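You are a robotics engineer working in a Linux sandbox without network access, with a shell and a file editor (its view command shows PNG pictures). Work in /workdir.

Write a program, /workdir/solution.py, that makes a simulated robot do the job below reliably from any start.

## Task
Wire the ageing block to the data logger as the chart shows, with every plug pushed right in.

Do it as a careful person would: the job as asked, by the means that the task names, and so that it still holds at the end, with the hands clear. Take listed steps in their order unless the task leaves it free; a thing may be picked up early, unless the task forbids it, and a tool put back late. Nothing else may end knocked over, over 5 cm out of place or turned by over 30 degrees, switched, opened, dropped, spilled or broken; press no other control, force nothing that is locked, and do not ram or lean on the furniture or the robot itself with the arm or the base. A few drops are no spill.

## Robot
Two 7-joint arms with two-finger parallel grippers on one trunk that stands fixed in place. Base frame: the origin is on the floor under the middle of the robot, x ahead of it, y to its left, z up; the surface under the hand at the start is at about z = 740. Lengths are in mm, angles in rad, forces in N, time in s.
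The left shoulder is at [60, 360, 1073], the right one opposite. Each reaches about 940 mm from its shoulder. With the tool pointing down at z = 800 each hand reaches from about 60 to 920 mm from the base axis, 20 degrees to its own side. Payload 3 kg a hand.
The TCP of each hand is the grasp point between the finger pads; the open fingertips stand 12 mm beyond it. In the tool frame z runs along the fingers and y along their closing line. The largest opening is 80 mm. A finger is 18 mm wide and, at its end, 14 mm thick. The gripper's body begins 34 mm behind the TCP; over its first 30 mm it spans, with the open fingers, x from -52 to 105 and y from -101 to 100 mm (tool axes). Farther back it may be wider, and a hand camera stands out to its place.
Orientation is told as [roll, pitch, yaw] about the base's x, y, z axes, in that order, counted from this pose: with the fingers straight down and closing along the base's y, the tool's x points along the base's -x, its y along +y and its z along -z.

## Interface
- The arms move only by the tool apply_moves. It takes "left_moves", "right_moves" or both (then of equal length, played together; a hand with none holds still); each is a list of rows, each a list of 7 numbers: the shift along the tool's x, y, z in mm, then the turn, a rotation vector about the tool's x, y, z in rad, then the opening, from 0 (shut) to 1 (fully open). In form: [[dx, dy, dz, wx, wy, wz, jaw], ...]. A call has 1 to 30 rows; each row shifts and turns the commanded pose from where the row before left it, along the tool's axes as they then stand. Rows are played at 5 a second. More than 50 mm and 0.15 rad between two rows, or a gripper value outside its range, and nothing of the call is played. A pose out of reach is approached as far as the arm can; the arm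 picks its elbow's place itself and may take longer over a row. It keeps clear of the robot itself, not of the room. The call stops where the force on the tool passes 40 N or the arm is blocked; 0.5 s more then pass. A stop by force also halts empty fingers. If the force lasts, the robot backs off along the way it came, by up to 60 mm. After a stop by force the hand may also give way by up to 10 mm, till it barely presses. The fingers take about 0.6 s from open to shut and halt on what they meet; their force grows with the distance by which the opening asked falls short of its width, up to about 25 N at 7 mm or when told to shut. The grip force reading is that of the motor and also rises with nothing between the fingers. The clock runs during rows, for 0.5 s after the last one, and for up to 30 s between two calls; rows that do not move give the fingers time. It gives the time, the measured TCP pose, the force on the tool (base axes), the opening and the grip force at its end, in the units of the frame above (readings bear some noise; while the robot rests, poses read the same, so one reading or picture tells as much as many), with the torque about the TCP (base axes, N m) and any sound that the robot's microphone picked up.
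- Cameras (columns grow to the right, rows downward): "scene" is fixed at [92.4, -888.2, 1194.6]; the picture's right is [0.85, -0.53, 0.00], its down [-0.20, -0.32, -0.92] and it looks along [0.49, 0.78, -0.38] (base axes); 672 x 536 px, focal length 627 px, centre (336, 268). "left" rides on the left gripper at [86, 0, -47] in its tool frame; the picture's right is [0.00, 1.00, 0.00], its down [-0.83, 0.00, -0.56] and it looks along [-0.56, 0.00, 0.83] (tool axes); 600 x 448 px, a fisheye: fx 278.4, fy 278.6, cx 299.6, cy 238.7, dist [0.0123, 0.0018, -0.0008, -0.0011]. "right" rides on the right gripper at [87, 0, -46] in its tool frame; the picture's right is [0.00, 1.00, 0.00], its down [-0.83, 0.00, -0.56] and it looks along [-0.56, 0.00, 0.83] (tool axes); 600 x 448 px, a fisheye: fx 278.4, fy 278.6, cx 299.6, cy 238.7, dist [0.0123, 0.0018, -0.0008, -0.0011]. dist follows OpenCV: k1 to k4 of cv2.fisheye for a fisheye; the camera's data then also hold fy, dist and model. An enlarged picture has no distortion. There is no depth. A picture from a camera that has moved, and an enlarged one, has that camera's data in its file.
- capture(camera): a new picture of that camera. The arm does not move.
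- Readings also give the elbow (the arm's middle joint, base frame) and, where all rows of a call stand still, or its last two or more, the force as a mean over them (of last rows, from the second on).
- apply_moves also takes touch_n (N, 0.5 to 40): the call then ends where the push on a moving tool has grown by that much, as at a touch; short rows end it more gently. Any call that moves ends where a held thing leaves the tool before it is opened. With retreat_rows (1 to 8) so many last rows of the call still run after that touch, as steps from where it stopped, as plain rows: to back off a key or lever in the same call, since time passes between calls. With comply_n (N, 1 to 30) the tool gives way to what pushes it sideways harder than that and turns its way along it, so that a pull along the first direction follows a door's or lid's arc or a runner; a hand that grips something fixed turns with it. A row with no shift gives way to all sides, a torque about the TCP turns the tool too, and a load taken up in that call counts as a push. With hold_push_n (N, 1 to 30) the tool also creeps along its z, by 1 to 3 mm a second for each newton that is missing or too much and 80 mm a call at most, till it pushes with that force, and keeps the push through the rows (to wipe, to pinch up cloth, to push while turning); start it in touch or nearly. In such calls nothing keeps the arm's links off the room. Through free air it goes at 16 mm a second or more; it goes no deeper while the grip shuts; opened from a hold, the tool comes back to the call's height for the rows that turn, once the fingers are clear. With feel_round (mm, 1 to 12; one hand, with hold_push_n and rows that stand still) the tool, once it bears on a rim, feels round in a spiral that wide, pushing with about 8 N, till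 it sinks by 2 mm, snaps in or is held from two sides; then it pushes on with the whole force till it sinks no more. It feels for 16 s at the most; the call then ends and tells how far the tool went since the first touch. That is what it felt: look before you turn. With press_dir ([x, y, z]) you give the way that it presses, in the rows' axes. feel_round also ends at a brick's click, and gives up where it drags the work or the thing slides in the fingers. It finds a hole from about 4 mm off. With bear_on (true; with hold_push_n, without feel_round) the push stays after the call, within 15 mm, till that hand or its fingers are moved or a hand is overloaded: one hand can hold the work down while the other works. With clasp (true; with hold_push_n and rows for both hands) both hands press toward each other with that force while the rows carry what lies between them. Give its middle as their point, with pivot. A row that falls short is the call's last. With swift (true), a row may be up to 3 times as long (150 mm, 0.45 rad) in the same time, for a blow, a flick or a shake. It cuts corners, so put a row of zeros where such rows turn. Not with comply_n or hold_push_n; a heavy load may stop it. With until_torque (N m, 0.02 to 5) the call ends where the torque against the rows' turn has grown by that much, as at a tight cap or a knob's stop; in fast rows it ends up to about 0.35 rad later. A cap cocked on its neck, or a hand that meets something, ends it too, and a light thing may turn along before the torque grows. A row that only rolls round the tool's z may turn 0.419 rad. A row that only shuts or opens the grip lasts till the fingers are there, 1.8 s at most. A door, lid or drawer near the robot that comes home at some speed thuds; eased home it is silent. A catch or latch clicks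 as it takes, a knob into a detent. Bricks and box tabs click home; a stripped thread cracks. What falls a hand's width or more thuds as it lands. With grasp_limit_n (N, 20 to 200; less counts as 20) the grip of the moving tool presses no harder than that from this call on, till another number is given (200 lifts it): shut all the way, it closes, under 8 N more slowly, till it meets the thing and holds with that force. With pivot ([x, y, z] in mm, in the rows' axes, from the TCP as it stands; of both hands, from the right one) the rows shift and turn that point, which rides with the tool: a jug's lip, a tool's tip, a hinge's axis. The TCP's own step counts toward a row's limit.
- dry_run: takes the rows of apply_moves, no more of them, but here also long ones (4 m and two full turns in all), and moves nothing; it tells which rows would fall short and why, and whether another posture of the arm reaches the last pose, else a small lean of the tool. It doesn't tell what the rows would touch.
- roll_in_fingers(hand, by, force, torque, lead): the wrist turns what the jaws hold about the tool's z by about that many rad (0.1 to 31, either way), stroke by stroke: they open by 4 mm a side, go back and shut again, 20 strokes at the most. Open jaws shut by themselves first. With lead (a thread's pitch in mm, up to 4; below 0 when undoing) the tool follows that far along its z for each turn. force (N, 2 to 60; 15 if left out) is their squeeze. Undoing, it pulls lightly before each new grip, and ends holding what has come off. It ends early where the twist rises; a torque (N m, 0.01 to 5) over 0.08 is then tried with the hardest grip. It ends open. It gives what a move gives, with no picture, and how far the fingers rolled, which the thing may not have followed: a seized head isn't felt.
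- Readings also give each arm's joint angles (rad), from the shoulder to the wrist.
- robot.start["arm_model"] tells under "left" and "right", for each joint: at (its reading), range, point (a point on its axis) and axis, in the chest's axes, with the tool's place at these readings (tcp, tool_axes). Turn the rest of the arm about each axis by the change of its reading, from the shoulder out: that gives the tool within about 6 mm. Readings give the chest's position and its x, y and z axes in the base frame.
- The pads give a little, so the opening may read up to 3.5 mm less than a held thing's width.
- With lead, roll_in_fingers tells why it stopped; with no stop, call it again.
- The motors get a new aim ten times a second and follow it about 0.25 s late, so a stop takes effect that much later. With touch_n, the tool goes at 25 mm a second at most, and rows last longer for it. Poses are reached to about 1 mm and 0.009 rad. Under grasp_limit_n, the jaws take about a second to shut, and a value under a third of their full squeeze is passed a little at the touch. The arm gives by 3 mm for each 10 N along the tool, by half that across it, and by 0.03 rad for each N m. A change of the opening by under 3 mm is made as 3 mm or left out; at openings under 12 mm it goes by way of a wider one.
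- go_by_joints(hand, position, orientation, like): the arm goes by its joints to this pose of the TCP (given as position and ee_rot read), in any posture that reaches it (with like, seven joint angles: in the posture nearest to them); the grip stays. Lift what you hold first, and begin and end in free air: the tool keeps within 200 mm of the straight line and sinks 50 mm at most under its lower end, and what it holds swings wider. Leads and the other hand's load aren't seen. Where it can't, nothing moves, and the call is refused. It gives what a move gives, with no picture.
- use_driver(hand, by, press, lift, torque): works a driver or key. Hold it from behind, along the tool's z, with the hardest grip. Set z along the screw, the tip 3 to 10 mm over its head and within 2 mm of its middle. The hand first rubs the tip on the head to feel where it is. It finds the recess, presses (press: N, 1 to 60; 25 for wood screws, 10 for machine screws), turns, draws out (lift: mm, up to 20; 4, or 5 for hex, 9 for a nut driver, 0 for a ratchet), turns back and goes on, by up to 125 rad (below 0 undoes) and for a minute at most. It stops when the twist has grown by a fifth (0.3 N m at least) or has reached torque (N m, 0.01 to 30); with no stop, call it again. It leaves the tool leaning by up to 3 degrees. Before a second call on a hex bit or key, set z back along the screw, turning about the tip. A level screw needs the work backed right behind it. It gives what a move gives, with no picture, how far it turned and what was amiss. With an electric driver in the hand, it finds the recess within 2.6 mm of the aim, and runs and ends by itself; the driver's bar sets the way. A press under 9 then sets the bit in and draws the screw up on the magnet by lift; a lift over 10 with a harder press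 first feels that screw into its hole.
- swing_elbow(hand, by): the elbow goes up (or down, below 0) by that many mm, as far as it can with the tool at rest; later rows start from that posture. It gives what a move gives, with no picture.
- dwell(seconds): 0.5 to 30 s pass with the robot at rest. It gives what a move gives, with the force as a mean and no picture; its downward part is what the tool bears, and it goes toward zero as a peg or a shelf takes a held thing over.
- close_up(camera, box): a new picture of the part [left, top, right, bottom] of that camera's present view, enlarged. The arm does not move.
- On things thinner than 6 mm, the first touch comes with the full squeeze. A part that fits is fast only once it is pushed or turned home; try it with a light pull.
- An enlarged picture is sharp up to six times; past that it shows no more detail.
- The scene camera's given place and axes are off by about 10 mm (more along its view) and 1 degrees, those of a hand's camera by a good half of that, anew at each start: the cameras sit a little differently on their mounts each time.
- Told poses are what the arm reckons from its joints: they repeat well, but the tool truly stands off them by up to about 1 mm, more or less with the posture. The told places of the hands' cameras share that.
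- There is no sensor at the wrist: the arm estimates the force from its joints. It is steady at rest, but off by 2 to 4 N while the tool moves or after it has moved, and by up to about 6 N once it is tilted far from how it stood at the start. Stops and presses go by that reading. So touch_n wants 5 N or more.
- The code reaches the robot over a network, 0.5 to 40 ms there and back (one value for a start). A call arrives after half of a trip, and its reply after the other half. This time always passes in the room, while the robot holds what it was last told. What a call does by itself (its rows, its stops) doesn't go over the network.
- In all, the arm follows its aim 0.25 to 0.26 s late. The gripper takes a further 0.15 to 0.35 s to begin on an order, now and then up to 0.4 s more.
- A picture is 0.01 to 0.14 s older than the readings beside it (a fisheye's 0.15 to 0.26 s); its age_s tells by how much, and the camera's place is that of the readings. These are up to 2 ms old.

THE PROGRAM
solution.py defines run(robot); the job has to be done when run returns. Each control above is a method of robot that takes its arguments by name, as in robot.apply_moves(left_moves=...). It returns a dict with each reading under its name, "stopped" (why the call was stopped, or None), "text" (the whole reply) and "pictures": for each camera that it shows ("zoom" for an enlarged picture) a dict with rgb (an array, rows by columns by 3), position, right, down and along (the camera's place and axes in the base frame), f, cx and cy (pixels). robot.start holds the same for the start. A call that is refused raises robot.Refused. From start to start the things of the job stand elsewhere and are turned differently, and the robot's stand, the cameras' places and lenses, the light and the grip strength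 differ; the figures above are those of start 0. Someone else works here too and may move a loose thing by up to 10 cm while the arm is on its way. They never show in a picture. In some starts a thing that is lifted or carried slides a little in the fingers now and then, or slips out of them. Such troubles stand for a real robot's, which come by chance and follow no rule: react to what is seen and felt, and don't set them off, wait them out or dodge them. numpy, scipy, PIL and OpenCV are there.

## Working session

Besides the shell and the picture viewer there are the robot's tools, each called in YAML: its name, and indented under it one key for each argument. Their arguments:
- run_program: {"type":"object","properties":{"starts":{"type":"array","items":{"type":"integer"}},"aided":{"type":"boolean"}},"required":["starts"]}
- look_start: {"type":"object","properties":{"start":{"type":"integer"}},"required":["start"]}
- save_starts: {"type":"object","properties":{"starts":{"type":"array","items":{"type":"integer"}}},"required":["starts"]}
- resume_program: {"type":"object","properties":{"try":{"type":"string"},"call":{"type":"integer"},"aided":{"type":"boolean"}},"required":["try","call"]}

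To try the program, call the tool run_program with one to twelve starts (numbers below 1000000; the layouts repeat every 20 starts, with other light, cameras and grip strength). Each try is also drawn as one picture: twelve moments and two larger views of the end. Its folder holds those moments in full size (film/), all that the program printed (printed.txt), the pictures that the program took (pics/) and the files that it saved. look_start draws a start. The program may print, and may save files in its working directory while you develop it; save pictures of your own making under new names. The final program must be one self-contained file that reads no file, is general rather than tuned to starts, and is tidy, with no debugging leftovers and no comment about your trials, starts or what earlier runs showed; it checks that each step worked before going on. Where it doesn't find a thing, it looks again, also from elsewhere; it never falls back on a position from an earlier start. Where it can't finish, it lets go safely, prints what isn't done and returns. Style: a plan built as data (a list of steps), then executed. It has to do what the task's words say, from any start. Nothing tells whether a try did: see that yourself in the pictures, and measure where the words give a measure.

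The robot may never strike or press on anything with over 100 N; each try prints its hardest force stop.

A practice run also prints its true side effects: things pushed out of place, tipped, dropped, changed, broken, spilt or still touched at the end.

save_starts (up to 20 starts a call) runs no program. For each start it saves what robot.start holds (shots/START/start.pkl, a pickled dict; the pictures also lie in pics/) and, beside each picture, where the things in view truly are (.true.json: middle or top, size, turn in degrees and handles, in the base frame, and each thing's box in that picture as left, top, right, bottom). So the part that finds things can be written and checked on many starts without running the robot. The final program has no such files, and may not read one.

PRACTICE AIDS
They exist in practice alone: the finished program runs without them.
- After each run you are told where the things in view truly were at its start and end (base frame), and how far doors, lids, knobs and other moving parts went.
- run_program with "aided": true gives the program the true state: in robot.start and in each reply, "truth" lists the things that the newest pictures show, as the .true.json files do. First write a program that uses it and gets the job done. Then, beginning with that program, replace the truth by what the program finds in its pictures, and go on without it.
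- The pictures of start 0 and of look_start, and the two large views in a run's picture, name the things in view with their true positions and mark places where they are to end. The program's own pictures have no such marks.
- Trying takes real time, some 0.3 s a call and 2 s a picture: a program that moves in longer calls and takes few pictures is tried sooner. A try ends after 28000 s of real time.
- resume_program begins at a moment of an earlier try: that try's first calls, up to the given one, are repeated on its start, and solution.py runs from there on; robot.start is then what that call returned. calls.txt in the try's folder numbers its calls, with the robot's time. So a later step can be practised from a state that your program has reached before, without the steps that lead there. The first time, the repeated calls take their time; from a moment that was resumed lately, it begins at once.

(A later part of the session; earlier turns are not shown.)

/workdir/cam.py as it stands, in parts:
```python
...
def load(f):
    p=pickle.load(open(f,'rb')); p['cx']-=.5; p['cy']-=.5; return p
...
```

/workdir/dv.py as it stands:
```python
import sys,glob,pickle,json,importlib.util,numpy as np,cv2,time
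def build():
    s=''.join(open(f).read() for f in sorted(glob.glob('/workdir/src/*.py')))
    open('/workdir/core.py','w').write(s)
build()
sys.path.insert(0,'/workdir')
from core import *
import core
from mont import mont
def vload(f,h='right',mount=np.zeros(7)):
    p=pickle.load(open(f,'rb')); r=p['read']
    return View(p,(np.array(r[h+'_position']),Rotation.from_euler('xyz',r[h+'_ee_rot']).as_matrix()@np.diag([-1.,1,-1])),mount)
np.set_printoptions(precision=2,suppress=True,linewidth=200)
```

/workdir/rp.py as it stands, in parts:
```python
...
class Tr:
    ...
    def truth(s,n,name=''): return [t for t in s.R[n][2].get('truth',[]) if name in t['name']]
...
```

```bash
cd /workdir; cat src/g_wiring.py
```

```text
# ---------------------------------------------------------------- wiring

GRIP_BACK, GRIP_RISE, GRIP_LEAN = 7.0, 9.7, 20.0    # the TCP from the middle of a plug's body
GRIP_OPENING, PINCH_OPENING, RELEASE_OPENING = 29.0, 16.0, 27.0
HOVER = 85.0
CARRY_HEIGHT = 125.0    # a held plug passes over the logger
CORD_SPAN = 400.0       # how far a plug may be taken from the other one's socket


def grip_on(plug):
    return Pose(plug.centre - GRIP_BACK * ahead(plug.heading) + GRIP_RISE * UP, plug.heading, GRIP_LEAN)


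class Wirer(Bench):
    """The skills that take a plug from the table into its socket."""

    def __init__(self, robot):
        super().__init__(robot)
        self.taken = None       # where the plug that is in a hand was picked up
        self.snags = []         # places on the table where a grip has failed

    def connect(self, colour, socket):
        self.make_room(socket)
        self.insert(self.fetch(colour, socket), colour, socket)

    # ------------------------------------------------------------ room for the hand

    def crowding(self, logger, sockets):
        """For each socket, how much more room the hand needs beside the other box."""
        boxes = (self.block, logger), (logger, self.block)
        return np.array([max(0.0, 8.0 - least_gap(grip_on(box.seat(socket)).solids(0)[:1], other.solids()[:1]))
                         for socket in sockets for box, other in boxes if socket in box.sockets])

    def make_room(self, socket):
        """The hand is wider than a socket row's margin, so the other box must not stand too proud."""
        waiting = [socket] + [other for box in self.boxes for other in box.sockets if other not in self.plugged]
        weights = np.r_[10.0, np.full(len(waiting) - 1, 0.5)]
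        for _ in range(10):
            if self.crowding(self.logger, [socket])[0] < 3.0:
                return
            self.nudge(lambda logger: weights @ self.crowding(logger, waiting) + self.strayed(logger) ** 2 / 60)
        raise Trouble(f"there is no room for the hand at socket {socket}")

    def strayed(self, logger):
        """How far the logger is from its first place; a degree of turn counts as 1.6 mm."""
        return max(np.linalg.norm(logger.centre - self.logger_start.centre),
                   1.6 * abs(logger.heading - self.logger_start.heading))

    def nudge(self, cost):
        """One stroke of the shut fingers against the logger's top edge, the one that lowers `cost` most."""
        self.relocate(self.hands["right"], self.logger)
        others = [solid for thing in (self.block, self.chart) for solid in thing.solids()]
        best, choice = cost(self.logger), None
        for way, left in product((1, -1), range(-80, 81, 20)):
            logger, (start, _) = self.logger, self.logger.stroke(way, left, 0)
            hand = next((self.hands[name] for name in ("right", "left") if self.hands[name].fitted(start)), None)
            if hand is None or self.clearance(start.at(SAFE_HEIGHT).steps_to(start, 20), 0) < 3:
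                continue
            room = min(4.0, least_gap(logger.solids(), others))
            for length in range(4, 130, 4):
                logger = logger.pushed(way, left, 4)
                if least_gap(logger.solids(), others) < room:
                    break
                if cost(logger) + 0.05 * length < best:
                    best, choice = cost(logger) + 0.05 * length, (hand, way, left, length)
        if choice is None:
            raise Trouble("the logger cannot be shifted the way it has to go")
        hand, way, left, length = choice
        start, end = self.logger.stroke(way, left, min(length, 36))
        self.travel(hand, start.at(SAFE_HEIGHT), opening=0)
        hand.move(start, stride=10, touch_n=12)
        hand.feel(end, stride=4)
        clear = hand.pose.shifted(-12 * way * ahead(self.logger.heading))
        hand.move(clear, clear.at(SAFE_HEIGHT), stride=20)
        self.relocate(hand, self.logger)

    # ------------------------------------------------------------ getting hold of a plug

    def fetch(self, colour, socket):
        """Get a plug of this colour into a hand that reaches the socket; returns that hand."""
        seat = self.seat(socket, gap=-8)
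        placer = self.hand_for(seat.centre)
        for _ in range(8):
            table, plugs = self.find_plugs(colour)
            plugs.sort(key=lambda plug: np.linalg.norm(plug.centre - seat.centre))
            grips = [(hand, plug) for hand in (placer, self.other(placer)) for plug in plugs
                     if self.lies_free(table, plug) and self.can_take(hand, plug, 4.0)]
            for hand, plug in grips:
                if self.can_bring(hand, plug, seat):
                    self.pick(hand, plug)
                    return hand
            if not any(self.hand_over(hand, plug) for hand, plug in grips if hand is not placer):
                self.draw_out(table, plugs, placer)
        raise Trouble(f"no {colour} plug could be brought within reach")

    def can_take(self, hand, plug, margin):
        """Whether a hand reaches a plug on the table and has room there."""
        grip = grip_on(plug)
        return bool(hand.fitted(grip) and hand.fitted(grip.at(CARRY_HEIGHT))
                    and self.clearance([grip, grip.shifted(40 * UP)], GRIP_OPENING) > margin)

    def can_bring(self, hand, plug, place):
        start, end = hand.fitted(grip_on(plug)), hand.fitted(grip_on(place))
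        return bool(end) and self.manages(hand, start.shifted(HOVER * UP), start, *self.haul(start, end), end)

    def lies_free(self, table, plug):
        """Whether the table is bare where the fingers come down."""
        litter = table.litter(plug.point(1 - GRIP_BACK), plug.heading, 26, GRIP_OPENING + 33,
                              but=table.behind([plug.solid()]))
        return litter < 16 and not self.snagged(plug.centre)

    def snagged(self, point):
        return any(np.linalg.norm((point - snag)[:2]) < 8 for snag in self.snags)

    def pick(self, hand, plug):
        """Look at the plug once more from just above it, then take it."""
        view = self.look_from(hand, hand.fitted(grip_on(plug)).shifted(HOVER * UP), opening=GRIP_OPENING)
        seen, contrast = fit_plug(view, likeness(view.rgb / hand.shade, plug.colour), plug, (3, 3, 0, 5, 0))
        grip = hand.fitted(grip_on(seen))
        if contrast < 0.2 or grip is None:
            raise Trouble(f"the {plug.colour} plug is no longer where it was seen")
        self.snags.append(plug.centre)
        hand.move(grip.shifted(25 * UP), stride=15)
        hand.feel(grip, stride=5, touch_n=7, settle=1)
        if hand.tool[0][2] > grip.position[2] + 3.5:
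            raise Trouble(f"the fingers met something above the {plug.colour} plug")
        hand.set_opening(0)
        if abs(hand.width - PLUG_WIDTH + 0.7) > 1.2:
            width = hand.width
            hand.set_opening(GRIP_OPENING)
            raise Trouble(f"the fingers shut to {width:.0f} mm, not on the {plug.colour} plug alone")
        self.snags.pop()
        self.taken = seen
        self.lying[plug.colour] = [other for other in self.lying[plug.colour] if other is not plug]

    def haul(self, start, end):
        """The stations that take a held plug from one pose to over another, round the front of the boxes."""
        start, end = start.at(CARRY_HEIGHT), end.at(CARRY_HEIGHT)
        lane = min(box.middle[0] for box in self.boxes) - 130
        back, over = (pose.shifted([min(0.0, lane - pose.position[0]), 0, 0]) for pose in (start, end))
        for route in ([start, end], [start, back, end]):
            poses = [pose for here, there in zip(route, route[1:]) for pose in here.steps_to(there, 20)]
            if self.clearance([pose.shifted(25 * (ahead(pose.yaw) - UP)) for pose in poses], PLUG_WIDTH) > 5:
                return route
        return [start, back, over, end]

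    def carry(self, hand, place):
        hand.move(*self.haul(hand.pose, hand.fitted(grip_on(place))), stride=25, settle=2)
        if hand.width < PLUG_WIDTH - 4:
            raise Trouble(f"the {self.taken.colour} plug has left the fingers")

    def lay_down(self, hand, pose):
        hand.feel(pose.shifted(25 * UP), stride=15)
        hand.feel(pose, stride=5, touch_n=7)
        hand.set_opening(hand.width + 9)
        hand.move(hand.pose.shifted(50 * UP), stride=20)

    def put_down(self, hand, spot):
        self.lying[spot.colour].insert(0, spot)
        self.carry(hand, spot)
        self.lay_down(hand, hand.fitted(grip_on(spot)).shifted(UP))
        self.taken = None

    def tethered(self, colour, point, slack=0.0):
        """Whether a point is too far from the socket that holds the lead's other plug."""
        return any(np.linalg.norm(point - self.seat(socket).centre) > CORD_SPAN - slack
                   for socket, held in self.plugged.items() if held == colour)

    def hand_over(self, hand, plug):
        """Lay a plug on a bare spot where the other hand can take it; tells whether there was one."""
        table, taker = self.map_round(self.forecourt), self.other(hand)
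        spots = [Plug(plug.colour, at_height(self.forecourt + [forward, left, 0], PLUG_HEIGHT / 2), heading)
                 for forward, left, heading in product(range(-90, 71, 16), range(-300, 301, 20), (-30, 0, 30))]
        spots.sort(key=lambda spot: table.litter(spot.centre, spot.heading, 90, 90) + 4 * abs(spot.heading)
                   + 4 * table.litter(spot.centre, spot.heading, 60, 66) + 3 * abs(spot.centre[1]))
        fit = (spot for spot in spots if not self.tethered(plug.colour, spot.centre)
               and self.can_take(hand, spot, 20.0) and self.can_take(taker, spot, 20.0))
        for spot in islice(fit, 10):
            if self.can_bring(hand, plug, spot):
                self.pick(hand, plug)
                self.put_down(hand, spot)
                return True
        return False

    def pinches(self, table, plug):
        """(hand, pose, length of cord up to the plug, its heading there) for places to pinch a cord, best first."""
        course = table.cord(plug)
        own = table.behind([Solid(point, body_axes(heading), np.array([5, 2.5, 2])) for point, heading in course])
        places = [(26 + 6 * (index + 1), skew, *course[index])
                  for index in range(2, min(len(course), 48), 2) for skew in (0, -25, 25, -45, 45)]
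        for length, skew, point, heading in sorted(places, key=lambda place: place[0] + 1.5 * abs(place[1])):
            if self.snagged(point) or table.litter(point, heading + skew, 24, PINCH_OPENING + 30, but=own) > 20:
                continue
            for about, lean, hand in product((0, 180), (0, 20), self.hands.values()):
                pose = hand.fitted(Pose(at_height(point, 13.5 + lean / 10), heading + skew + about, lean))
                if pose and self.clearance([pose, pose.shifted(40 * UP)], PINCH_OPENING) > 5:
                    yield hand, pose, length, heading

    def pulls(self, table, plug, placer):
        """(hand, pinch, end, spot) for ways to pull a plug to an open spot by its cord, best first."""
        spots = [Plug(plug.colour, plug.centre - distance * ahead(heading), heading)
                 for heading, distance in product(range(-180, 180, 15), range(30, 331, 25))]
        spots = [(np.linalg.norm(spot.centre - plug.centre) + table.litter(spot.centre, spot.heading, 70, 80) / 3
                  + (0 if self.can_take(placer, spot, 25.0) else 60), spot)
                 for spot in spots if table.at(table.top, flat_grid(spot.centre, 90, 0.05)).all()
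                 and any(self.can_take(hand, spot, 25.0) for hand in self.hands.values())]
        for hand, pinch, length, heading in islice(self.pinches(table, plug), 40):
            for _, spot in sorted(spots, key=lambda rated: rated[0] + abs(wrap(rated[1].heading - heading))):
                end = Pose(at_height(spot.point(-length), 30), pinch.yaw + wrap(spot.heading - heading), pinch.lean)
                way = pinch.at(30).steps_to(end, 30)
                if (not self.tethered(plug.colour, end.position, length - 20) and end.position[0] > 260
                        and all(hand.fitted(pose) and abs(hand.fitted(pose).yaw - pose.yaw) < 1 for pose in way)
                        and self.clearance(way, 0) > 4):
                    yield hand, pinch, end, spot
                    break

    def draw_out(self, table, plugs, placer):
        """Pull a plug that the hand cannot get at into the open, by its cord."""
        for plug in plugs:
            for hand, pinch, end, spot in islice(self.pulls(table, plug, placer), 8):
                if self.manages(hand, pinch.shifted(HOVER * UP), pinch, end):
                    self.lying[plug.colour] = [spot]
                    return self.pull(hand, pinch, end)
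        raise Trouble(f"the {plugs[0].colour} lead lies where the hand gets at neither plug nor cord")

    def pull(self, hand, pinch, end):
        self.snags.append(pinch.position)
        self.travel(hand, pinch.shifted(HOVER * UP), opening=PINCH_OPENING)
        hand.move(pinch.shifted(20 * UP), stride=12)
        hand.feel(pinch, stride=5, touch_n=7)
        hand.set_opening(0)
        if hand.width > 1.0:
            hand.feel(pinch.at(30), end, stride=15)
        self.lay_down(hand, hand.pose.at(17))

    # ------------------------------------------------------------ plugging in

    def insert(self, hand, colour, socket):
        """Later tries aim lower and higher, in case the plug has shifted in the fingers."""
        for rise in (0.0, 7.0, -7.0):
            self.carry(hand, self.seat(socket, gap=60))
            if not self.note_boxes(hand.look(), self.box_of(socket)):
                raise Trouble(f"the {self.box_of(socket).name} is not where it was")
            home, way = hand.fitted(grip_on(self.seat(socket))), ahead(self.box_of(socket).heading)
            if home is None or self.crowding(self.logger, [socket])[0] > 7.0:
                raise Trouble(f"the hand no longer gets to socket {socket}")
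            gate = home.shifted(rise * UP - 38 * way)
            hand.move(gate.at(CARRY_HEIGHT), gate.shifted(15 * UP), gate, gate.shifted(16 * way), stride=10, settle=1)
            hand.feel_for_hole(way)
            if (home.position - hand.tool[0]) @ way < PIN_LENGTH - 2.5 and self.push_home(hand, way):
                self.let_go(hand, way)
                self.plugged[socket], self.taken = colour, None
                return
            hand.move(hand.pose.shifted(-30 * way), stride=5)
        raise Trouble(f"the {colour} plug did not snap into socket {socket}")

    @staticmethod
    def push_home(hand, way):
        """Short steps, which leave the light logger in its place; tells whether the plug was heard to snap in."""
        start = hand.pose
        for depth in range(4, 17, 2):
            if hand.heard("snap") or hand.feel(start.shifted(depth * way), stride=2.5, settle=1):
                break
        return hand.heard("snap")

    @staticmethod
    def let_go(hand, way):
        hand.move(replace(hand.pose, position=hand.tool[0] + 0.5 * way), settle=1)
        hand.set_opening(RELEASE_OPENING)
        hand.move(hand.pose.shifted(40 * UP - 8 * way), stride=12)

    def inspect(self):
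        """Look along both socket rows, and forget every plug that is not seen in its socket."""
        for box in self.boxes:
            hand = self.hand_for(box.middle)
            pose = Pose(at_height(box.middle - 70 * ahead(box.heading), 160), box.heading, 15)
            view = self.look_from(hand, pose, opening=FULL_OPENING)
            seen = self.note_boxes(view, box)
            if seen is None:
                raise Trouble(f"the {box.name} is not where it was")
            for socket in set(box.sockets) & set(self.plugged):
                seat = seen.seat(socket, self.plugged[socket])
                plug, contrast = fit_plug(view, likeness(view.rgb / hand.shade, seat.colour),
                                          seen.seat(socket, seat.colour, 3), (5, 0.5, 0.2, 1, 1))
                L("   seated", socket, seat.colour, (seat.centre - plug.centre) @ seat.axes[:, 0], contrast)

    def recover(self):
        """Put back whatever a hand still holds, bring both hands clear and see where the logger is."""
        for hand in self.hands.values():
            if hand.opening == 0 and hand.width > PLUG_WIDTH - 4 and self.taken:
                hand.feel(hand.pose.shifted(-20 * ahead(hand.pose.yaw)), stride=10)
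                self.put_down(hand, self.taken)
            hand.feel(hand.pose.at(max(SAFE_HEIGHT, hand.pose.position[2] - TABLE)), stride=15)
        if self.logger_start:
            self.relocate(self.hands["right"], self.logger)

    def withdraw(self):
        for hand in self.hands.values():
            self.park(hand)


# ---------------------------------------------------------------- the plan

SURVEY = [("calibrate", "left"), ("calibrate", "right"), ("study_chart",), ("survey_leads",)]


def wiring_steps(bench):
    """Leads nearest the boxes go first, and each goes to the nearer box first."""
    def place(colour):
        return np.mean([plug.centre for plug in bench.lying.get(colour, ())] or [bench.forecourt + [0, 999, 0]], axis=0)

    colours = sorted(bench.wiring, key=lambda colour: abs(place(colour)[1] - bench.forecourt[1]))
    return [("connect", colour, socket) for colour in colours for socket in sorted(
        bench.wiring[colour], key=lambda socket: np.linalg.norm(bench.seat(socket).centre - place(colour)))]


def attempt(bench, step, tries=4):
    name, *arguments = step
    for _ in range(tries):
        try:
            getattr(bench, name)(*arguments)
            return True
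        except Trouble as trouble:
            print(f"{' '.join(step)}: {trouble}")
            bench.recover()
    return False
```

```bash
cd /workdir; cat src/b_boxes.py src/d_leads.py
```

```text
# ---------------------------------------------------------------- the two boxes

FACE_SCALE = 3.0    # pixels to the mm in patterns of a box's face
SWEEP_SCALE = 0.7   # the same while searching for a box
LABEL_RISE = 25.0   # from a socket up to the middle of its label
FACE_RISE = 12.0    # and to the middle of the strip that holds both


def socket_pattern(shades):
    """One pitch of a socket row; `shades` are the greys of face, plate and holes."""
    points = grid(np.zeros(2), np.array([1, 0]), np.array([0, 1]), SOCKET_PITCH, 28, 4 * FACE_SCALE)
    side, rise = np.abs(points[..., 0]), np.abs(points[..., 1])
    face, plate, hole = shades
    image = np.select([np.hypot(side - 5.5, rise) < 2.8, (side < 16) & (rise < 11)], [hole, plate], face)
    return cv2.GaussianBlur(shrunk(image, 0.25), (0, 0), 0.4 * FACE_SCALE)


@dataclass
class Box:
    """The ageing block or the logger; `middle` is its third socket, `heading` points into it."""
    name: str
    sockets: str
    shades: tuple
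    clutter: float = 0.0            # height of the things on its lid
    middle: np.ndarray = None
    heading: float = 0.0
    face: np.ndarray = None         # how its sockets and labels look

    def socket(self, label):
        return self.middle + (2 - self.sockets.index(label)) * SOCKET_PITCH * leftward(self.heading)

    def seat(self, label, colour=None, gap=0.0):
        """A plug on a socket's axis, its body `gap` from the face."""
        return Plug(colour, self.socket(label) - (PLUG_LENGTH / 2 + gap) * ahead(self.heading), self.heading)

    @property
    def centre(self):
        return self.middle + BOX_DEPTH / 2 * ahead(self.heading)

    def placed(self, x, y, heading, height=TABLE + SOCKET_HEIGHT):
        return replace(self, middle=np.array([x, y, height]), heading=heading)

    def stroke(self, way, left, length):
        """(start, end) of the fingers' stroke on the top edge: from the front if `way` is 1, from behind if -1."""
        along = way * ahead(self.heading)
        start = Pose(at_height(self.centre + left * leftward(self.heading) - (BOX_DEPTH / 2 + 20) * along, 86),
                     self.heading, -12.0 * way)
        return start, start.shifted((length + 12) * along + 0.25 * length * max(way, 0) * UP)

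    def pushed(self, way, left, length):
        """Where a short stroke leaves it."""
        turn = -way * length * left / (left ** 2 + 90.0 ** 2)
        centre = self.centre + (way * length + turn * left) * ahead(self.heading) - 25 * way * turn * leftward(self.heading)
        heading = self.heading + np.degrees(turn)
        return self.placed(*(centre - BOX_DEPTH / 2 * ahead(heading))[:2], heading)

    def solids(self):
        """The casing, and the things on its lid, which stand back from its face."""
        foot, axes, side = at_height(self.middle, 0), body_axes(self.heading), BOX_WIDTH / 2
        return [Solid.spanning(foot, axes, (0, -side, 0), (BOX_DEPTH, side, BOX_HEIGHT)),
                Solid.spanning(foot, axes, (30, -side, 0), (BOX_DEPTH, side, BOX_HEIGHT + self.clutter))]

    def learn_face(self, view):
        self.face = grey(view.sample(grid(self.middle + FACE_RISE * UP, -leftward(self.heading), -UP,
                                          5 * SOCKET_PITCH, 52, FACE_SCALE)))

    def label_pattern(self, label):
        cell = np.hsplit(self.face, 5)[self.sockets.index(label)]
        margin = round(5 * FACE_SCALE)
        return cell[:round(26 * FACE_SCALE), margin:-margin]

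    def marks(self):
        """(socket, rise, pattern) for everything on the face that can be spotted."""
        plate = socket_pattern(self.shades)
        for label in self.sockets:
            yield label, 0.0, plate
            if self.face is not None:
                yield label, LABEL_RISE, self.label_pattern(label)


def sightings(box, view, reach):
    """(socket, rise, pixel) for each plate and label that the picture shows clearly."""
    found = []
    for label, rise, pattern in box.marks():
        point = box.socket(label) + rise * UP
        if view.shows(point):
            score, seen = spot(view, point, -leftward(box.heading), -UP, pattern, FACE_SCALE, reach)
            if score > 0.8:
                found.append((label, rise, view.project(seen)))
    return found


def mark_misses(box, view, seen):
    points = np.array([box.socket(label) + rise * UP for label, rise, _ in seen])
    return view.miss(points, np.array([pixel for *_, pixel in seen]))


def refine_box(box, view, reaches=(9.0, 4.0), least=4):
    """The box as this picture shows it, near where it is thought to be; None if it isn't there."""
    for reach in reaches:
        seen = sightings(box, view, reach)
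        if len(seen) < least:
            return None
        guess = np.array([*box.middle[:2], box.heading, TABLE + SOCKET_HEIGHT])

        def misses(values):
            return np.r_[mark_misses(box.placed(*values), view, seen).ravel(),
                         (values - guess) * [0.02, 0.02, 0.05, 0.1]]

        box = box.placed(*least_squares(misses, guess, loss="soft_l1", f_scale=0.3).x)
    agree = np.linalg.norm(mark_misses(box, view, seen), axis=1) < 0.8
    return box if agree.sum() >= max(least, 0.7 * len(seen)) else None


def search_box(box, view):
    """The box, wherever on the bench this picture shows it; None if it doesn't."""
    pattern, rise = (np.tile(socket_pattern(box.shades), 5), 0.0) if box.face is None else (box.face, FACE_RISE)
    pattern = shrunk(pattern, SWEEP_SCALE / FACE_SCALE)
    point, heading = at_height((660, 0), SOCKET_HEIGHT + rise), 0.0
    for depths, turns, breadth in ((range(-240, 241, 12), range(-36, 37, 6), 350),
                                   (range(-16, 17, 4), range(-6, 7, 2), 15)):
        planes = [(point + [depth, 0, 0], heading + turn, -UP) for depth, turn in product(depths, turns)]
        _, point, heading = sweep(view, pattern, SWEEP_SCALE, planes, (breadth, 12))
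        if point is None:
            return None
    return refine_box(box.placed(*point[:2], heading, point[2] - rise), view, least=5)


# ---------------------------------------------------------------- the hand cameras

def pad_corners(view, opening):
    """(point, pixel) for the outer tip corner of each finger pad; None if they don't stand out."""
    position, axes = view.tool
    scale, found = 4.0, []
    for side in (-1, 1):
        pattern = np.ones((16 * 4, 9 * 4), np.float32)
        pattern[4 * 4:, :5 * 4] = 0
        corner = position + axes @ (PAD_TIP_EDGE + [0, side * (opening / 2 + PAD_THICKNESS), 0])
        outward, down = side * axes[:, 1], -axes[:, 2]
        to_middle = 4 * down - 0.5 * outward
        score, seen = spot(view, corner + to_middle, outward, down,
                           cv2.GaussianBlur(pattern, (0, 0), 1.5), scale, 32)
        if score < 0.8:
            return None
        found.append((corner, view.project(seen - to_middle)))
    return found


def fit_mount(pad_view, pads, face_views, boxes):
    """(mount, boxes, error): the camera's seat that explains both the pads and the socket rows.

    `face_views` holds (view, sightings of each box).
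    """
    def unpack(values):
        places = values[7:].reshape(-1, 3)
        return values[:7], [box.placed(*place) for box, place in zip(boxes, places)]

    def misses(values):
        mount, placed = unpack(values)
        parts = [3.0 * pad_view.remounted(mount).miss(*map(np.array, zip(*pads))).ravel(),
                 mount * np.repeat([0.01, 10.0, 5.0], [3, 3, 1])]
        for view, seen in face_views:
            parts += [mark_misses(box, view.remounted(mount), marks).ravel()
                      for box, marks in zip(placed, seen) if marks]
        return np.concatenate(parts)

    guess = np.concatenate([np.zeros(7), *[[*box.middle[:2], box.heading] for box in boxes]])
    result = least_squares(misses, guess, x_scale="jac")
    return *unpack(result.x), float(np.sqrt(np.mean(result.fun ** 2)))


# ---------------------------------------------------------------- plugs and cords

PLUG_HALF = np.array([PLUG_LENGTH, PLUG_WIDTH, PLUG_HEIGHT]) / 2
PLUG_ROUNDING = 1.2

# Points along a cuboid's twelve edges, as (edge direction, the two faces that meet, share of the way).
EDGE_WAYS, EDGE_SIDES, EDGE_SHARES = map(np.array, zip(*[
    (np.eye(3)[axis], np.insert(sides, axis, 0.0), share)
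    for axis, count in enumerate((8, 8, 3)) for sides in product((-1.0, 1.0), repeat=2)
    for share in (np.arange(count) + 0.5) / count * 2 - 1]))


@dataclass
class Plug:
    """`centre` is the middle of the body; the pins point along `heading`."""
    colour: str
    centre: np.ndarray
    heading: float
    pitch: float = 0.0

    @property
    def axes(self):
        return body_axes(self.heading, self.pitch)

    def point(self, forward):
        return self.centre + forward * self.axes[:, 0]

    def solid(self):
        front, back = PLUG_LENGTH / 2 + PIN_LENGTH, PLUG_LENGTH / 2 + RELIEF_LENGTH
        return Solid.spanning(self.centre, self.axes, (-back, *-PLUG_HALF[1:]), (front, *PLUG_HALF[1:]))


def likeness(shades, colour):
    """From 0 to 1: how much each pixel, given as a share of the table's, looks like a lead's colour."""
    level = grey(shades)
    tint = shades - level[..., None]
    if colour == "black":
        strength = np.linalg.norm(tint, axis=-1) / (level + 0.1)
        return np.clip(-np.log(level + 1e-3) / np.log(4.0), 0, 1) * np.clip(1.3 - 3.0 * strength, 0, 1)
    wanted = np.array(COLOURS[colour], np.float32) - np.mean(COLOURS[colour], dtype=np.float32)
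    along = tint @ wanted / (wanted @ wanted)
    astray = np.linalg.norm(tint - along[..., None] * wanted, axis=-1) / np.linalg.norm(wanted)
    return np.clip(1.25 * (along - 1.5 * np.maximum(astray - 0.2 * along, 0)), 0, 1)


def outline_contrast(view, image, centres, axes, step):
    """For many places of a plug's body: how much `image` falls off across its outline."""
    inner = PLUG_HALF - PLUG_ROUNDING
    points = (EDGE_SIDES + EDGE_SHARES[:, None] * EDGE_WAYS) * inner
    rays = points - np.einsum("nji,nj->ni", axes, view.position - centres)[:, None]
    outward = np.cross(EDGE_WAYS, rays)
    breadth = np.linalg.norm(outward, axis=-1, keepdims=True) + 1e-9
    outward *= np.sign((outward * EDGE_SIDES).sum(axis=-1, keepdims=True)) / breadth
    on_outline = (rays * EDGE_SIDES + EDGE_WAYS).prod(axis=-1) < 0
    weights = on_outline * breadth[..., 0] * (EDGE_WAYS @ (inner / [8, 8, 3]))
    inside, outside = (
        view.sample(centres[:, None] + (points + (PLUG_ROUNDING + off) * outward) @ axes.transpose(0, 2, 1), image)
        for off in (-step, step))
    return ((inside - outside) * weights).sum(axis=1) / weights.sum(axis=1)


def fit_plug(view, image, guess, spread, stiffness=0.01):
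    """(plug, contrast): the place near `guess` whose outline fits a likeness image best.

    `spread` tells how far off the guess may be: forward, left, up, in heading and in pitch.
    """
    spread, random = np.array(spread, float), np.random.default_rng(0)
    tries = random.uniform(-1.5, 1.5, (1500, 5))
    for step in (2.5, 2.0, 1.5, 1.0, 0.8, 0.7, 0.7):
        changes = tries * spread
        centres = guess.centre + changes[:, :3] @ guess.axes.T
        angles = changes[:, 3:] + [guess.heading, guess.pitch]
        contrast = outline_contrast(view, image, centres, body_axes(*angles.T), step)
        order = np.argsort(stiffness * (tries[:, spread > 0] ** 2).sum(axis=1) - contrast)
        best = tries[order[:25]]
        tries = np.r_[best, np.tile(best, (15, 1)) + 0.6 * (random.permutation(best, axis=0)[random.integers(25, size=375)]
                                                            - best[random.integers(25, size=375)])]
    first = order[0]
    return Plug(guess.colour, centres[first], wrap(angles[first, 0]), angles[first, 1]), float(contrast[first])


def reshaped(mask, *steps):
    """A mask after closing (size above 0) or opening (below 0) it with squares, step by step."""
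    for size in steps:
        mask = cv2.morphologyEx(np.uint8(mask), cv2.MORPH_CLOSE if size > 0 else cv2.MORPH_OPEN, np.ones([abs(size)] * 2))
    return mask > 0


def flat_grid(middle, width, scale):
    return grid(middle, np.array([1, 0, 0]), np.array([0, 1, 0]), width, width, scale)


def table_shade(view):
    """The colour of the table top in a picture that looks down on it."""
    points = flat_grid(at_height(view.position + [100, 0, 0], 0), 400, 0.2)
    colours = view.sample(points)[view.shows(points)]
    low, high = np.percentile(grey(colours), (55, 85))
    return np.median(colours[(grey(colours) >= low) & (grey(colours) <= high)], axis=0)


class TableMap:
    """The table as one picture shows it, laid out flat at a pixel to the mm."""

    def __init__(self, view, shade, solids, reach):
        self.view = view
        self.points = flat_grid(at_height(view.position, 3.0), 2 * reach, 1)
        self.shades = view.rgb.astype(np.float32) / shade
        self.flat = view.sample(self.points, self.shades)
        shown = view.shows(self.points)
        hidden = shown & (view.sample(self.points, view.covered(solids)) > 0)
        level = grey(self.flat)
        lit = cv2.blur(cv2.morphologyEx(level, cv2.MORPH_CLOSE, np.ones((45, 45))), (15, 15))
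        tinted = np.linalg.norm(cv2.blur(self.flat - level[..., None], (3, 3)), axis=-1) > 0.12
        plain = shown & ~tinted & (level > 0.42) & (level < 1.5) & (level > 0.6 * lit)
        self.top = reshaped(plain | hidden, 11, -41, 91) & shown & ~hidden
        self.bare = self.top & plain

    def at(self, layer, points):
        """A layer's values under some points; zero off the map."""
        pixels = np.round(np.asarray(points)[..., 1::-1] - self.points[0, 0, 1::-1]).astype(int)
        inside = ((pixels >= 0) & (pixels < len(layer))).all(axis=-1)
        return layer[tuple(np.moveaxis(np.clip(pixels, 0, len(layer) - 1), -1, 0))] * inside

    def plugs(self, colour):
        """The plugs of one colour that lie in view."""
        image = likeness(self.shades, colour)
        patch = reshaped((likeness(self.flat, colour) > 0.5) & self.top, 5)
        found = []
        for _ in range(6):
            _, deepest, _, (column, row) = cv2.minMaxLoc(cv2.distanceTransform(np.uint8(patch), cv2.DIST_L2, 5))
            if deepest < 6:
                break
            guess = Plug(colour, at_height(self.points[row, column], PLUG_HEIGHT / 2), 0.0)
            plug, contrast = fit_plug(self.view, image, guess, (9, 9, 0, 62, 0), stiffness=0.0)
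            ends = [self.tail(image, replace(plug, heading=plug.heading + turn)) for turn in (0, 180)]
            if contrast > 0.15 and max(ends) > 0.5:
                found.append(replace(plug, heading=wrap(plug.heading + 180 * np.argmax(ends))))
            patch &= ~self.behind([Solid(place.centre, place.axes, PLUG_HALF) for place in (guess, plug)])
        return found

    def behind(self, solids):
        """The part of the map that some cuboids hide."""
        mask, eye = np.zeros(self.top.shape, np.uint8), self.view.position
        for solid in solids:
            rays = solid.corners(1.5) - eye
            shadows = eye + rays * (self.points[0, 0, 2] - eye[2]) / rays[:, 2:]
            cv2.fillConvexPoly(mask, cv2.convexHull(np.int32(np.round(shadows - self.points[0, 0])[:, :2])), 1)
        return mask > 0

    def litter(self, middle, heading, length, width, but=None):
        """The area, in square mm, of whatever is not bare table in a rectangle."""
        points = grid(middle, ahead(heading), leftward(heading), length, width, 0.5)
        return 4 * int((self.at(self.bare if but is None else self.bare | but, points) == 0).sum())

    def tail(self, image, plug):
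        """How clearly the dark sleeve and then the cord leave the plug's back."""
        forward, left, _ = plug.axes.T
        sleeve = self.view.sample(grid(plug.point(-21.5), forward, left, 3, 3, 1), grey(self.shades)).mean()
        cord = self.view.sample(grid(plug.point(-32), forward, left, 12, 9, 1), image).max(axis=0).mean()
        return (cord + np.clip(1.3 - 1.5 * sleeve, 0, 1)) / 2

    def cord(self, plug):
        """(point, heading toward the plug) every 6 mm along its cord, as far as it can be followed."""
        image = cv2.blur(likeness(self.flat, plug.colour) * self.top, (3, 3))
        point, heading, course, lost = plug.point(-26), plug.heading, [], 0
        turns, steps = np.arange(-40, 41, 4), np.arange(3, 19, 3)[:, None]
        while len(course) < 75 and lost < 4:
            ways = np.array([ahead(heading + turn) for turn in turns])
            evidence = self.at(image, point - steps * ways[:, None]) @ np.linspace(1.5, 0.5, 6) / 6
            best = np.argmax(evidence - 0.002 * np.abs(turns))
            point, heading = point - 6 * ways[best], heading + turns[best]
            lost = lost + 1 if evidence[best] < 0.2 else 0
            course.append((at_height(point, 2.0), heading))
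        return course[:len(course) - lost]
```

```bash
cd /workdir; cat rec.py rp.py lg sm ov.py; ls runs | tail -30; ls shots
```

```text
"""dev: robot proxy that logs and records"""
import pickle,numpy as np,os,time,builtins,sys,traceback
LOG=open('log.txt','a',buffering=1)
def L(*a): print(*a,file=LOG)
class Rec:
    def __init__(s,robot):
        s._r=robot; s.start=robot.start; s.Refused=robot.Refused; s.n=0; s.npic=0; s.truth=[]
        s.f=open('rec.pkl','wb'); pickle.dump(('start',{},dict(robot.start)),s.f)
    def __getattr__(s,name):
        fn=getattr(s._r,name)
        def call(**k):
            o=fn(**k); s.n+=1
            pickle.dump((name,k,o),s.f); s.f.flush()
            who=[f.name for f in traceback.extract_stack()[:-1] if f.filename.endswith('core.py') and f.name not in('move','feel','fly','look','run','look_from','travel')][-2:]
            if name=='apply_moves':
                h='left' if 'left_moves' in k else 'right'
                L(f'#{s.n}','/'.join(who),h[0],len(k[h+'_moves']),o[h+'_position'],np.degrees(o[h+'_ee_rot']).round().astype(int).tolist(),'F',o[h+'_force'],'w',o[h+'_gripper_width'],o['stopped'] or '',[l for l in o['text'].split('\n') if 'sound' in l or 'heard' in l or 'felt' in l or 'short' in l] or '')
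            elif name=='dry_run': L(f'#{s.n}','dry',o['text'][:150])
            else: L(f'#{s.n}','/'.join(who),name,k.get('camera',''))
            s.truth=o.get('truth',s.truth)
            return o
        return call
def checkpoint(b,r,tag):
    for h in b.hands.values(): h.robot=None
    rep={n:h.reply for n,h in b.hands.items()}
    pickle.dump((r.n,b),open(f'state_{tag}.pkl','wb'))
    for h in b.hands.values(): h.robot=r
    L(f'== checkpoint {tag} call {r.n}')
def restore(r,tr,tag):
    r.n,b=pickle.load(open(f'/workdir/runs/{tr}/state_{tag}.pkl','rb'))
    for h in b.hands.values(): h.robot=r
    return b
from dv import *
class Tr:
    def __init__(s,run):
        s.run=run; f=open(f'/workdir/runs/{run}/rec.pkl','rb'); R=[]
        while 1:
            try: R.append(pickle.load(f))
            except Exception: break
        st=sorted((pickle.load(open(p,'rb')) for p in glob.glob(f'/workdir/runs/{run}/state_*.pkl')),key=lambda x:x[0])
        s.states=st; s.off=0
        l=next(l for l in open(f'/workdir/runs/{run}/log.txt') if l.startswith('#')); s.off=int(l.split()[0][1:])-1
        s.R={i+s.off:r for i,r in enumerate(R)}
    def bench(s,n): return [b for k,b in s.states if k<=n][-1] if s.states[0][0]<=n else s.states[0][1]
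    def view(s,n):
        name,k,o=s.R[n]; h=s.bench(n).hands[k['camera']]
        pic=o['pictures']['zoom' if name=='close_up' else k['camera']]; cam=View(pic); off,turn=h.tool_from_camera
        return View(pic,(cam.position+off@cam.axes,cam.axes.T@turn),h.mount),h
    def truth(s,n,name=''): return [t for t in s.R[n][2].get('truth',[]) if name in t['name']]
    def pics(s): return [n for n,r in s.R.items() if r[0] in('capture','close_up')]
def bgr(v): return np.ascontiguousarray(v.rgb[...,::-1])
def draw(im,v,plug,col=(0,255,255),z=1):
    C=Solid(plug.centre,plug.axes,PLUG_HALF).corners()
    for i in range(8):
        for b in(1,2,4):
            if i&b==0: cv2.line(im,*[tuple(np.int32((v.project(C[j])+.5)*z*16-8)) for j in(i,i|b)],col,1,cv2.LINE_AA,4)
def tplug(t):
    p=Plug(t['name'].split()[0],np.array(t['centre']),wrap(t['yaw']+90),t['tilt']-90.); p.centre=p.point(-4); return p
def gam(im,g=.7): return np.uint8(255*(im/255)**g)
#!/bin/bash
# lg run from to
sed -n "$2,$3p" /workdir/runs/$1/log.txt | sed 's/stopped in row \([0-9]*\) ([a-z]* hand): the force on the tool changed.*/TOUCH\1/; s/stopped in row \([0-9]*\) ([a-z]* hand): the force on the tool passed its limit at \([0-9]*\).*/FORCE\2/; s/, /,/g; s/; the commanded pose is now the measured one//; s/stopped in row [0-9]* ([a-z]* hand): //; s/array//g' | cut -c1-${4:-170}
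#!/bin/bash
# summary of runs
for d in /workdir/runs/$1*; do echo "--- $(basename $d) calls $(grep -c '^#' $d/log.txt) pulls $(grep -c '> pull' $d/log.txt) nudges $(grep -c '> nudge' $d/log.txt) putdowns $(grep -c '> put_down' $d/log.txt) feels $(grep -c 'feel_for_hole' $d/log.txt) dry- $(grep ' dry ' $d/log.txt | grep -vc 'every row')"; grep -n "^!!\|passed its limit\|pop\|thud\|left the tool" $d/log.txt | grep -v chart: | sed 's/stopped in row \([0-9]*\) ([a-z]* hand): the force on the tool passed its limit at \([0-9]*\).*/FORCE\2/; s/, /,/g' | cut -c1-${2:-170}; tail -3 $d/printed.txt | grep -v '^[0-9]*$'; done
"""ov.py run [n...]: rectified overhead maps (x up, y left) of find_plugs pictures"""
from rp import *
def flat(T,n,W=620,H=400):
    v,h=T.view(n); b=T.bench(n)
    c=at_height((b.forecourt[0]+20,v.position[1]),3)
    P=grid(c,np.array([0,-1,0]),np.array([-1,0,0]),W,H,1)
    im=gam(np.uint8(np.clip(v.sample(P)*v.shows(P)[...,None],0,255))[...,::-1].copy())
    cv2.putText(im,f'{T.run[4:]} #{n} y0={c[1]:.0f} x0={c[0]:.0f}',(4,H-6),0,.55,(0,0,255),2)
    return im,lambda p:(int(W/2-(p[1]-c[1])),int(H/2-(p[0]-c[0])))
if __name__=='__main__':
    ims=[]
    for a in sys.argv[1:]:
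        run,_,ns=a.partition(':'); T=Tr(run)
        lines=open(f'runs/{run}/log.txt').read().split('\n')
        N=[int(x) for x in ns.split(',')] if ns else [int(l.split()[0][1:]) for l in lines if 'find_plugs/map_round capture' in l]
        for n in N:
            im,px=flat(T,n)
            i=next(i for i,l in enumerate(lines) if l.startswith(f'#{n} '))
            for l in lines[i+1:]:
                if 'map_round capture' in l: break
                if l.startswith('  > ') and 'held' not in l:
                    import re
                    pts=[[float(x) for x in m.split(',')] for m in re.findall(r'\[([^\]]*)\]',l)]
                    for p in pts: cv2.circle(im,px(p),4,(255,0,255) if 'pull' in l else (255,255,0),1)
                    if len(pts)>1: cv2.line(im,px(pts[0]),px(pts[1]),(255,0,255),1)
            ims.append(im)
    mont(ims,'v/m.png',3)
009_start13
009_start14
009_start15
009_start16
009_start17
009_start18
009_start19
010_start0
010_start15
011_start0
012_start0
012_start15
013_start0
013_start15
014_start15
015_start15
016_start15
017_start15
018_start15
019_start15
020_start0
021_start0
022_start10
023_start10
024_start10
025_start10
026_start0
026_start10
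027_start10
028_start10
0
1
10
11
12
13
14
15
16
17
18
19
2
3
4
5
6
7
8
9
```

```bash
cd /workdir; cat lay.py dv.py mont.py; ls v | head -50; ls data data/0; cat src/c_chart.py | head -30
```

```text
import json,numpy as np,glob
def unit(d): a=np.radians(d); return np.array([np.cos(a),np.sin(a)])
def boxes(i):
    T=json.load(open(f'data/{i}/truth.json'))
    for f in glob.glob(f'shots/{i}/pics/*.true.json')+glob.glob(f'shots/{i}/*.true.json'):
        j=json.load(open(f)); j=j['things'] if isinstance(j,dict) and 'things' in j else j
        T=T+[t for t in j if isinstance(t,dict)]
    B={}
    for t in T:
        if t['name'] in('ageing block','data logger','wiring chart') and t['name'] not in B: B[t['name']]=t
    return B
def wristd(h,p,b,lean=24):
    z=np.array([*(unit(b)*np.sin(np.radians(lean))),-np.cos(np.radians(lean))])
    d=np.array(p)-207*z-np.array([60,360*h,1073]); a=d@z; pp=np.sqrt(d@d-a*a)
    return np.hypot(a,pp-88)
if __name__=='__main__':
  for i in range(20):
    B=boxes(i); bb=[B['ageing block'],B['data logger']]
    out=[];R=[]
    for n,(t,o) in enumerate((bb,bb[::-1])):
        b=t['yaw']+90; ob=o['yaw']+90
        u,v=np.meshgrid(np.linspace(-105,105,211),np.linspace(-60,60,13))
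        P=np.array(o['centre'][:2])+u.ravel()[:,None]*unit(ob-90)+v.ravel()[:,None]*unit(ob)
        for k in range(5):
            s=np.array(t['centre'][:2])-60*unit(b)+40*(k-2)*unit(b-90)
            m=abs((P-s)@unit(b-90))<106
            if (n,k) in((0,3),(0,4),(1,0),(1,1)): out.append(round(-((P[m]-s)@unit(b)).min()) if m.any() else None)
            if (n,k) in((0,0),(0,4)): R.append(round(wristd(-1,[*(s-20*unit(b)),792],b)))
            if (n,k) in((1,0),(1,4)): R.append(round(wristd(1,[*(s-20*unit(b)),792],b)))
    c=B.get('wiring chart')
    print(i,'blk',bb[0]['centre'][:2],bb[0]['yaw']+90,'log',bb[1]['centre'][:2],bb[1]['yaw']+90,'proud D,E,1,2',out,'wrist A,E(R) 1,5(L)',R,c and (c['centre'],c['yaw']+90))
import sys,glob,pickle,json,importlib.util,numpy as np,cv2,time
def build():
    s=''.join(open(f).read() for f in sorted(glob.glob('/workdir/src/*.py')))
    open('/workdir/core.py','w').write(s)
build()
sys.path.insert(0,'/workdir')
from core import *
import core
from mont import mont
def vload(f,h='right',mount=np.zeros(7)):
    p=pickle.load(open(f,'rb')); r=p['read']
    return View(p,(np.array(r[h+'_position']),Rotation.from_euler('xyz',r[h+'_ee_rot']).as_matrix()@np.diag([-1.,1,-1])),mount)
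np.set_printoptions(precision=2,suppress=True,linewidth=200)
import sys,cv2,numpy as np
def mont(files,out,cols=3,h=None):
    ims=[cv2.imread(f) if isinstance(f,str) else f for f in files]
    if h: ims=[cv2.resize(i,(int(i.shape[1]*h/i.shape[0]),h),interpolation=cv2.INTER_AREA if h<i.shape[0] else cv2.INTER_CUBIC) for i in ims]
    H=max(i.shape[0] for i in ims);W=max(i.shape[1] for i in ims)
    rows=(len(ims)+cols-1)//cols
    M=np.zeros((rows*H,cols*W,3),np.uint8)
    for k,i in enumerate(ims): M[k//cols*H:k//cols*H+i.shape[0],k%cols*W:k%cols*W+i.shape[1]]=i
    cv2.imwrite(out,M)
if __name__=='__main__':
    mont(sys.argv[4:],sys.argv[1],int(sys.argv[2]),int(sys.argv[3]) or None)
c10.png
c12.png
m.png
m2.png
map0.png
map1.png
map10.png
map11.png
map12.png
map13.png
map14.png
map15.png
map16.png
map17.png
map18.png
map19.png
map2.png
map3.png
map4.png
map5.png
map6.png
map7.png
map8.png
map9.png
sc.png
sc0.png
sc1.png
sc2.png
sc3.png
sc4.png
data:
0
1
10
11
12
13
14
15
16
17
18
19
2
3
4
5
6
7
8
9

data/0:
cal.pkl
calls.txt
film
film.png
l0.pkl
l0.png
pics
printed.txt
r0.pkl
r0.png
r1.pkl
r1.png
r1z.pkl
r1z.png
r2.pkl
r2.png
r2z.pkl
r2z.png
r3.pkl
r3.png
r4.pkl
r4.png
solution.py
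truth.json
# ---------------------------------------------------------------- the chart

CHART_WIDTH, CHART_HEIGHT, CHART_RISE, CHART_TILT = 420.0, 300.0, 251.0, 20.0
CHART_ROWS = -54.0 + 43.4 * np.arange(5)    # down from the board's middle
SWATCH_SIDE, GLYPH_SIDE = 107.0, 155.0      # to either side of it


@dataclass
class Chart:
    middle: np.ndarray
    heading: float

    @property
    def axes(self):
        return body_axes(self.heading, -CHART_TILT)

    def patch(self, view, left, down, width, height):
        _, across, up = self.axes.T
        return view.sample(grid(self.middle + left * across - down * up, -across, -up, width, height, 2.0))

    def solids(self):
        """The board and its foot."""
        board = np.array([3.0, CHART_WIDTH / 2, CHART_HEIGHT / 2])
        return [Solid(self.middle, self.axes, board),
                Solid.spanning(at_height(self.middle, 0), body_axes(self.heading), (-88, -125, 0), (74, 125, 10))]


def find_chart(view, near):
    """The chart that stands within some 15 cm of `near`; None if the picture doesn't show it."""
    points = grid(np.zeros(2), np.array([1, 0]), np.array([0, 1]), CHART_WIDTH, CHART_HEIGHT, 1.0)
```

```bash
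cd /workdir; python - <<'E'
import json
t=json.load(open('data/0/truth.json'))
print(type(t))
for x in (t if isinstance(t,list) else t.values()): print(str(x)[:330])
E
```

```text
<class 'list'>
{'name': 'red lead', 'centre': [504.0, -344.0, 742.0], 'corners': [[619.0, -332.0, 746.0], [412.0, -317.0, 742.0], [409.0, -355.0, 742.0], [613.0, -381.0, 746.0]], 'top_z': 746.0}
{'name': 'red plug', 'centre': [645.0, -335.0, 746.0], 'size': [22.0, 13.0, 56.0], 'yaw': -97.0, 'tilt': 90, 'foot_top_z': [740.0, 753.0]}
{'name': 'red plug', 'centre': [639.0, -384.0, 746.0], 'size': [22.0, 13.0, 56.0], 'yaw': -97.0, 'tilt': 90, 'foot_top_z': [740.0, 753.0]}
{'name': 'yellow lead', 'centre': [457.0, 398.0, 742.0], 'corners': [[572.0, 389.0, 746.0], [371.0, 441.0, 742.0], [364.0, 405.0, 742.0], [558.0, 342.0, 746.0]], 'top_z': 746.0}
{'name': 'yellow plug', 'centre': [597.0, 382.0, 746.0], 'size': [22.0, 13.0, 56.0], 'yaw': -107.0, 'tilt': 90, 'foot_top_z': [740.0, 753.0]}
{'name': 'yellow plug', 'centre': [583.0, 334.0, 746.0], 'size': [22.0, 13.0, 56.0], 'yaw': -107.0, 'tilt': 90, 'foot_top_z': [740.0, 753.0]}
{'name': 'green lead', 'centre': [561.0, -12.0, 742.0], 'corners': [[596.0, 77.0, 742.0], [562.0, 85.0, 742.0], [514.0, -109.0, 746.0], [558.0, -133.0, 746.0]], 'top_z': 746.0}
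{'name': 'green plug', 'centre': [545.0, -156.0, 746.0], 'size': [22.0, 13.0, 56.0], 'yaw': 151.0, 'tilt': 90, 'foot_top_z': [740.0, 753.0]}
{'name': 'green plug', 'centre': [502.0, -131.0, 746.0], 'size': [22.0, 13.0, 56.0], 'yaw': 151.0, 'tilt': 90, 'foot_top_z': [740.0, 753.0]}
{'name': 'blue lead', 'centre': [442.0, 282.0, 742.0], 'corners': [[557.0, 269.0, 746.0], [361.0, 331.0, 742.0], [346.0, 297.0, 741.0], [541.0, 222.0, 746.0]], 'top_z': 746.0}
{'name': 'blue plug', 'centre': [581.0, 261.0, 746.0], 'size': [22.0, 13.0, 56.0], 'yaw': -109.0, 'tilt': 90, 'foot_top_z': [740.0, 753.0]}
{'name': 'blue plug', 'centre': [565.0, 214.0, 746.0], 'size': [22.0, 13.0, 56.0], 'yaw': -109.0, 'tilt': 90, 'foot_top_z': [740.0, 753.0]}
{'name': 'black lead', 'centre': [530.0, -558.0, 742.0], 'corners': [[640.0, -523.0, 746.0], [615.0, -480.0, 746.0], [437.0, -590.0, 742.0], [457.0, -619.0, 742.0]], 'top_z': 746.0}
{'name': 'black plug', 'centre': [638.0, -467.0, 746.0], 'size': [22.0, 13.0, 56.0], 'yaw': -60.0, 'tilt': 90, 'foot_top_z': [740.0, 753.0]}
{'name': 'black plug', 'centre': [663.0, -510.0, 746.0], 'size': [22.0, 13.0, 56.0], 'yaw': -60.0, 'tilt': 90, 'foot_top_z': [740.0, 753.0]}
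{'name': 'ageing block', 'centre': [654.0, 49.0, 800.0], 'size': [210.0, 120.0, 120.0], 'yaw': -89.0, 'tilt': 0, 'foot_top_z': [740.0, 860.0]}
{'name': 'data logger', 'centre': [701.0, -190.0, 790.0], 'size': [210.0, 120.0, 100.0], 'yaw': -101.0, 'tilt': 0, 'foot_top_z': [740.0, 840.0]}
```

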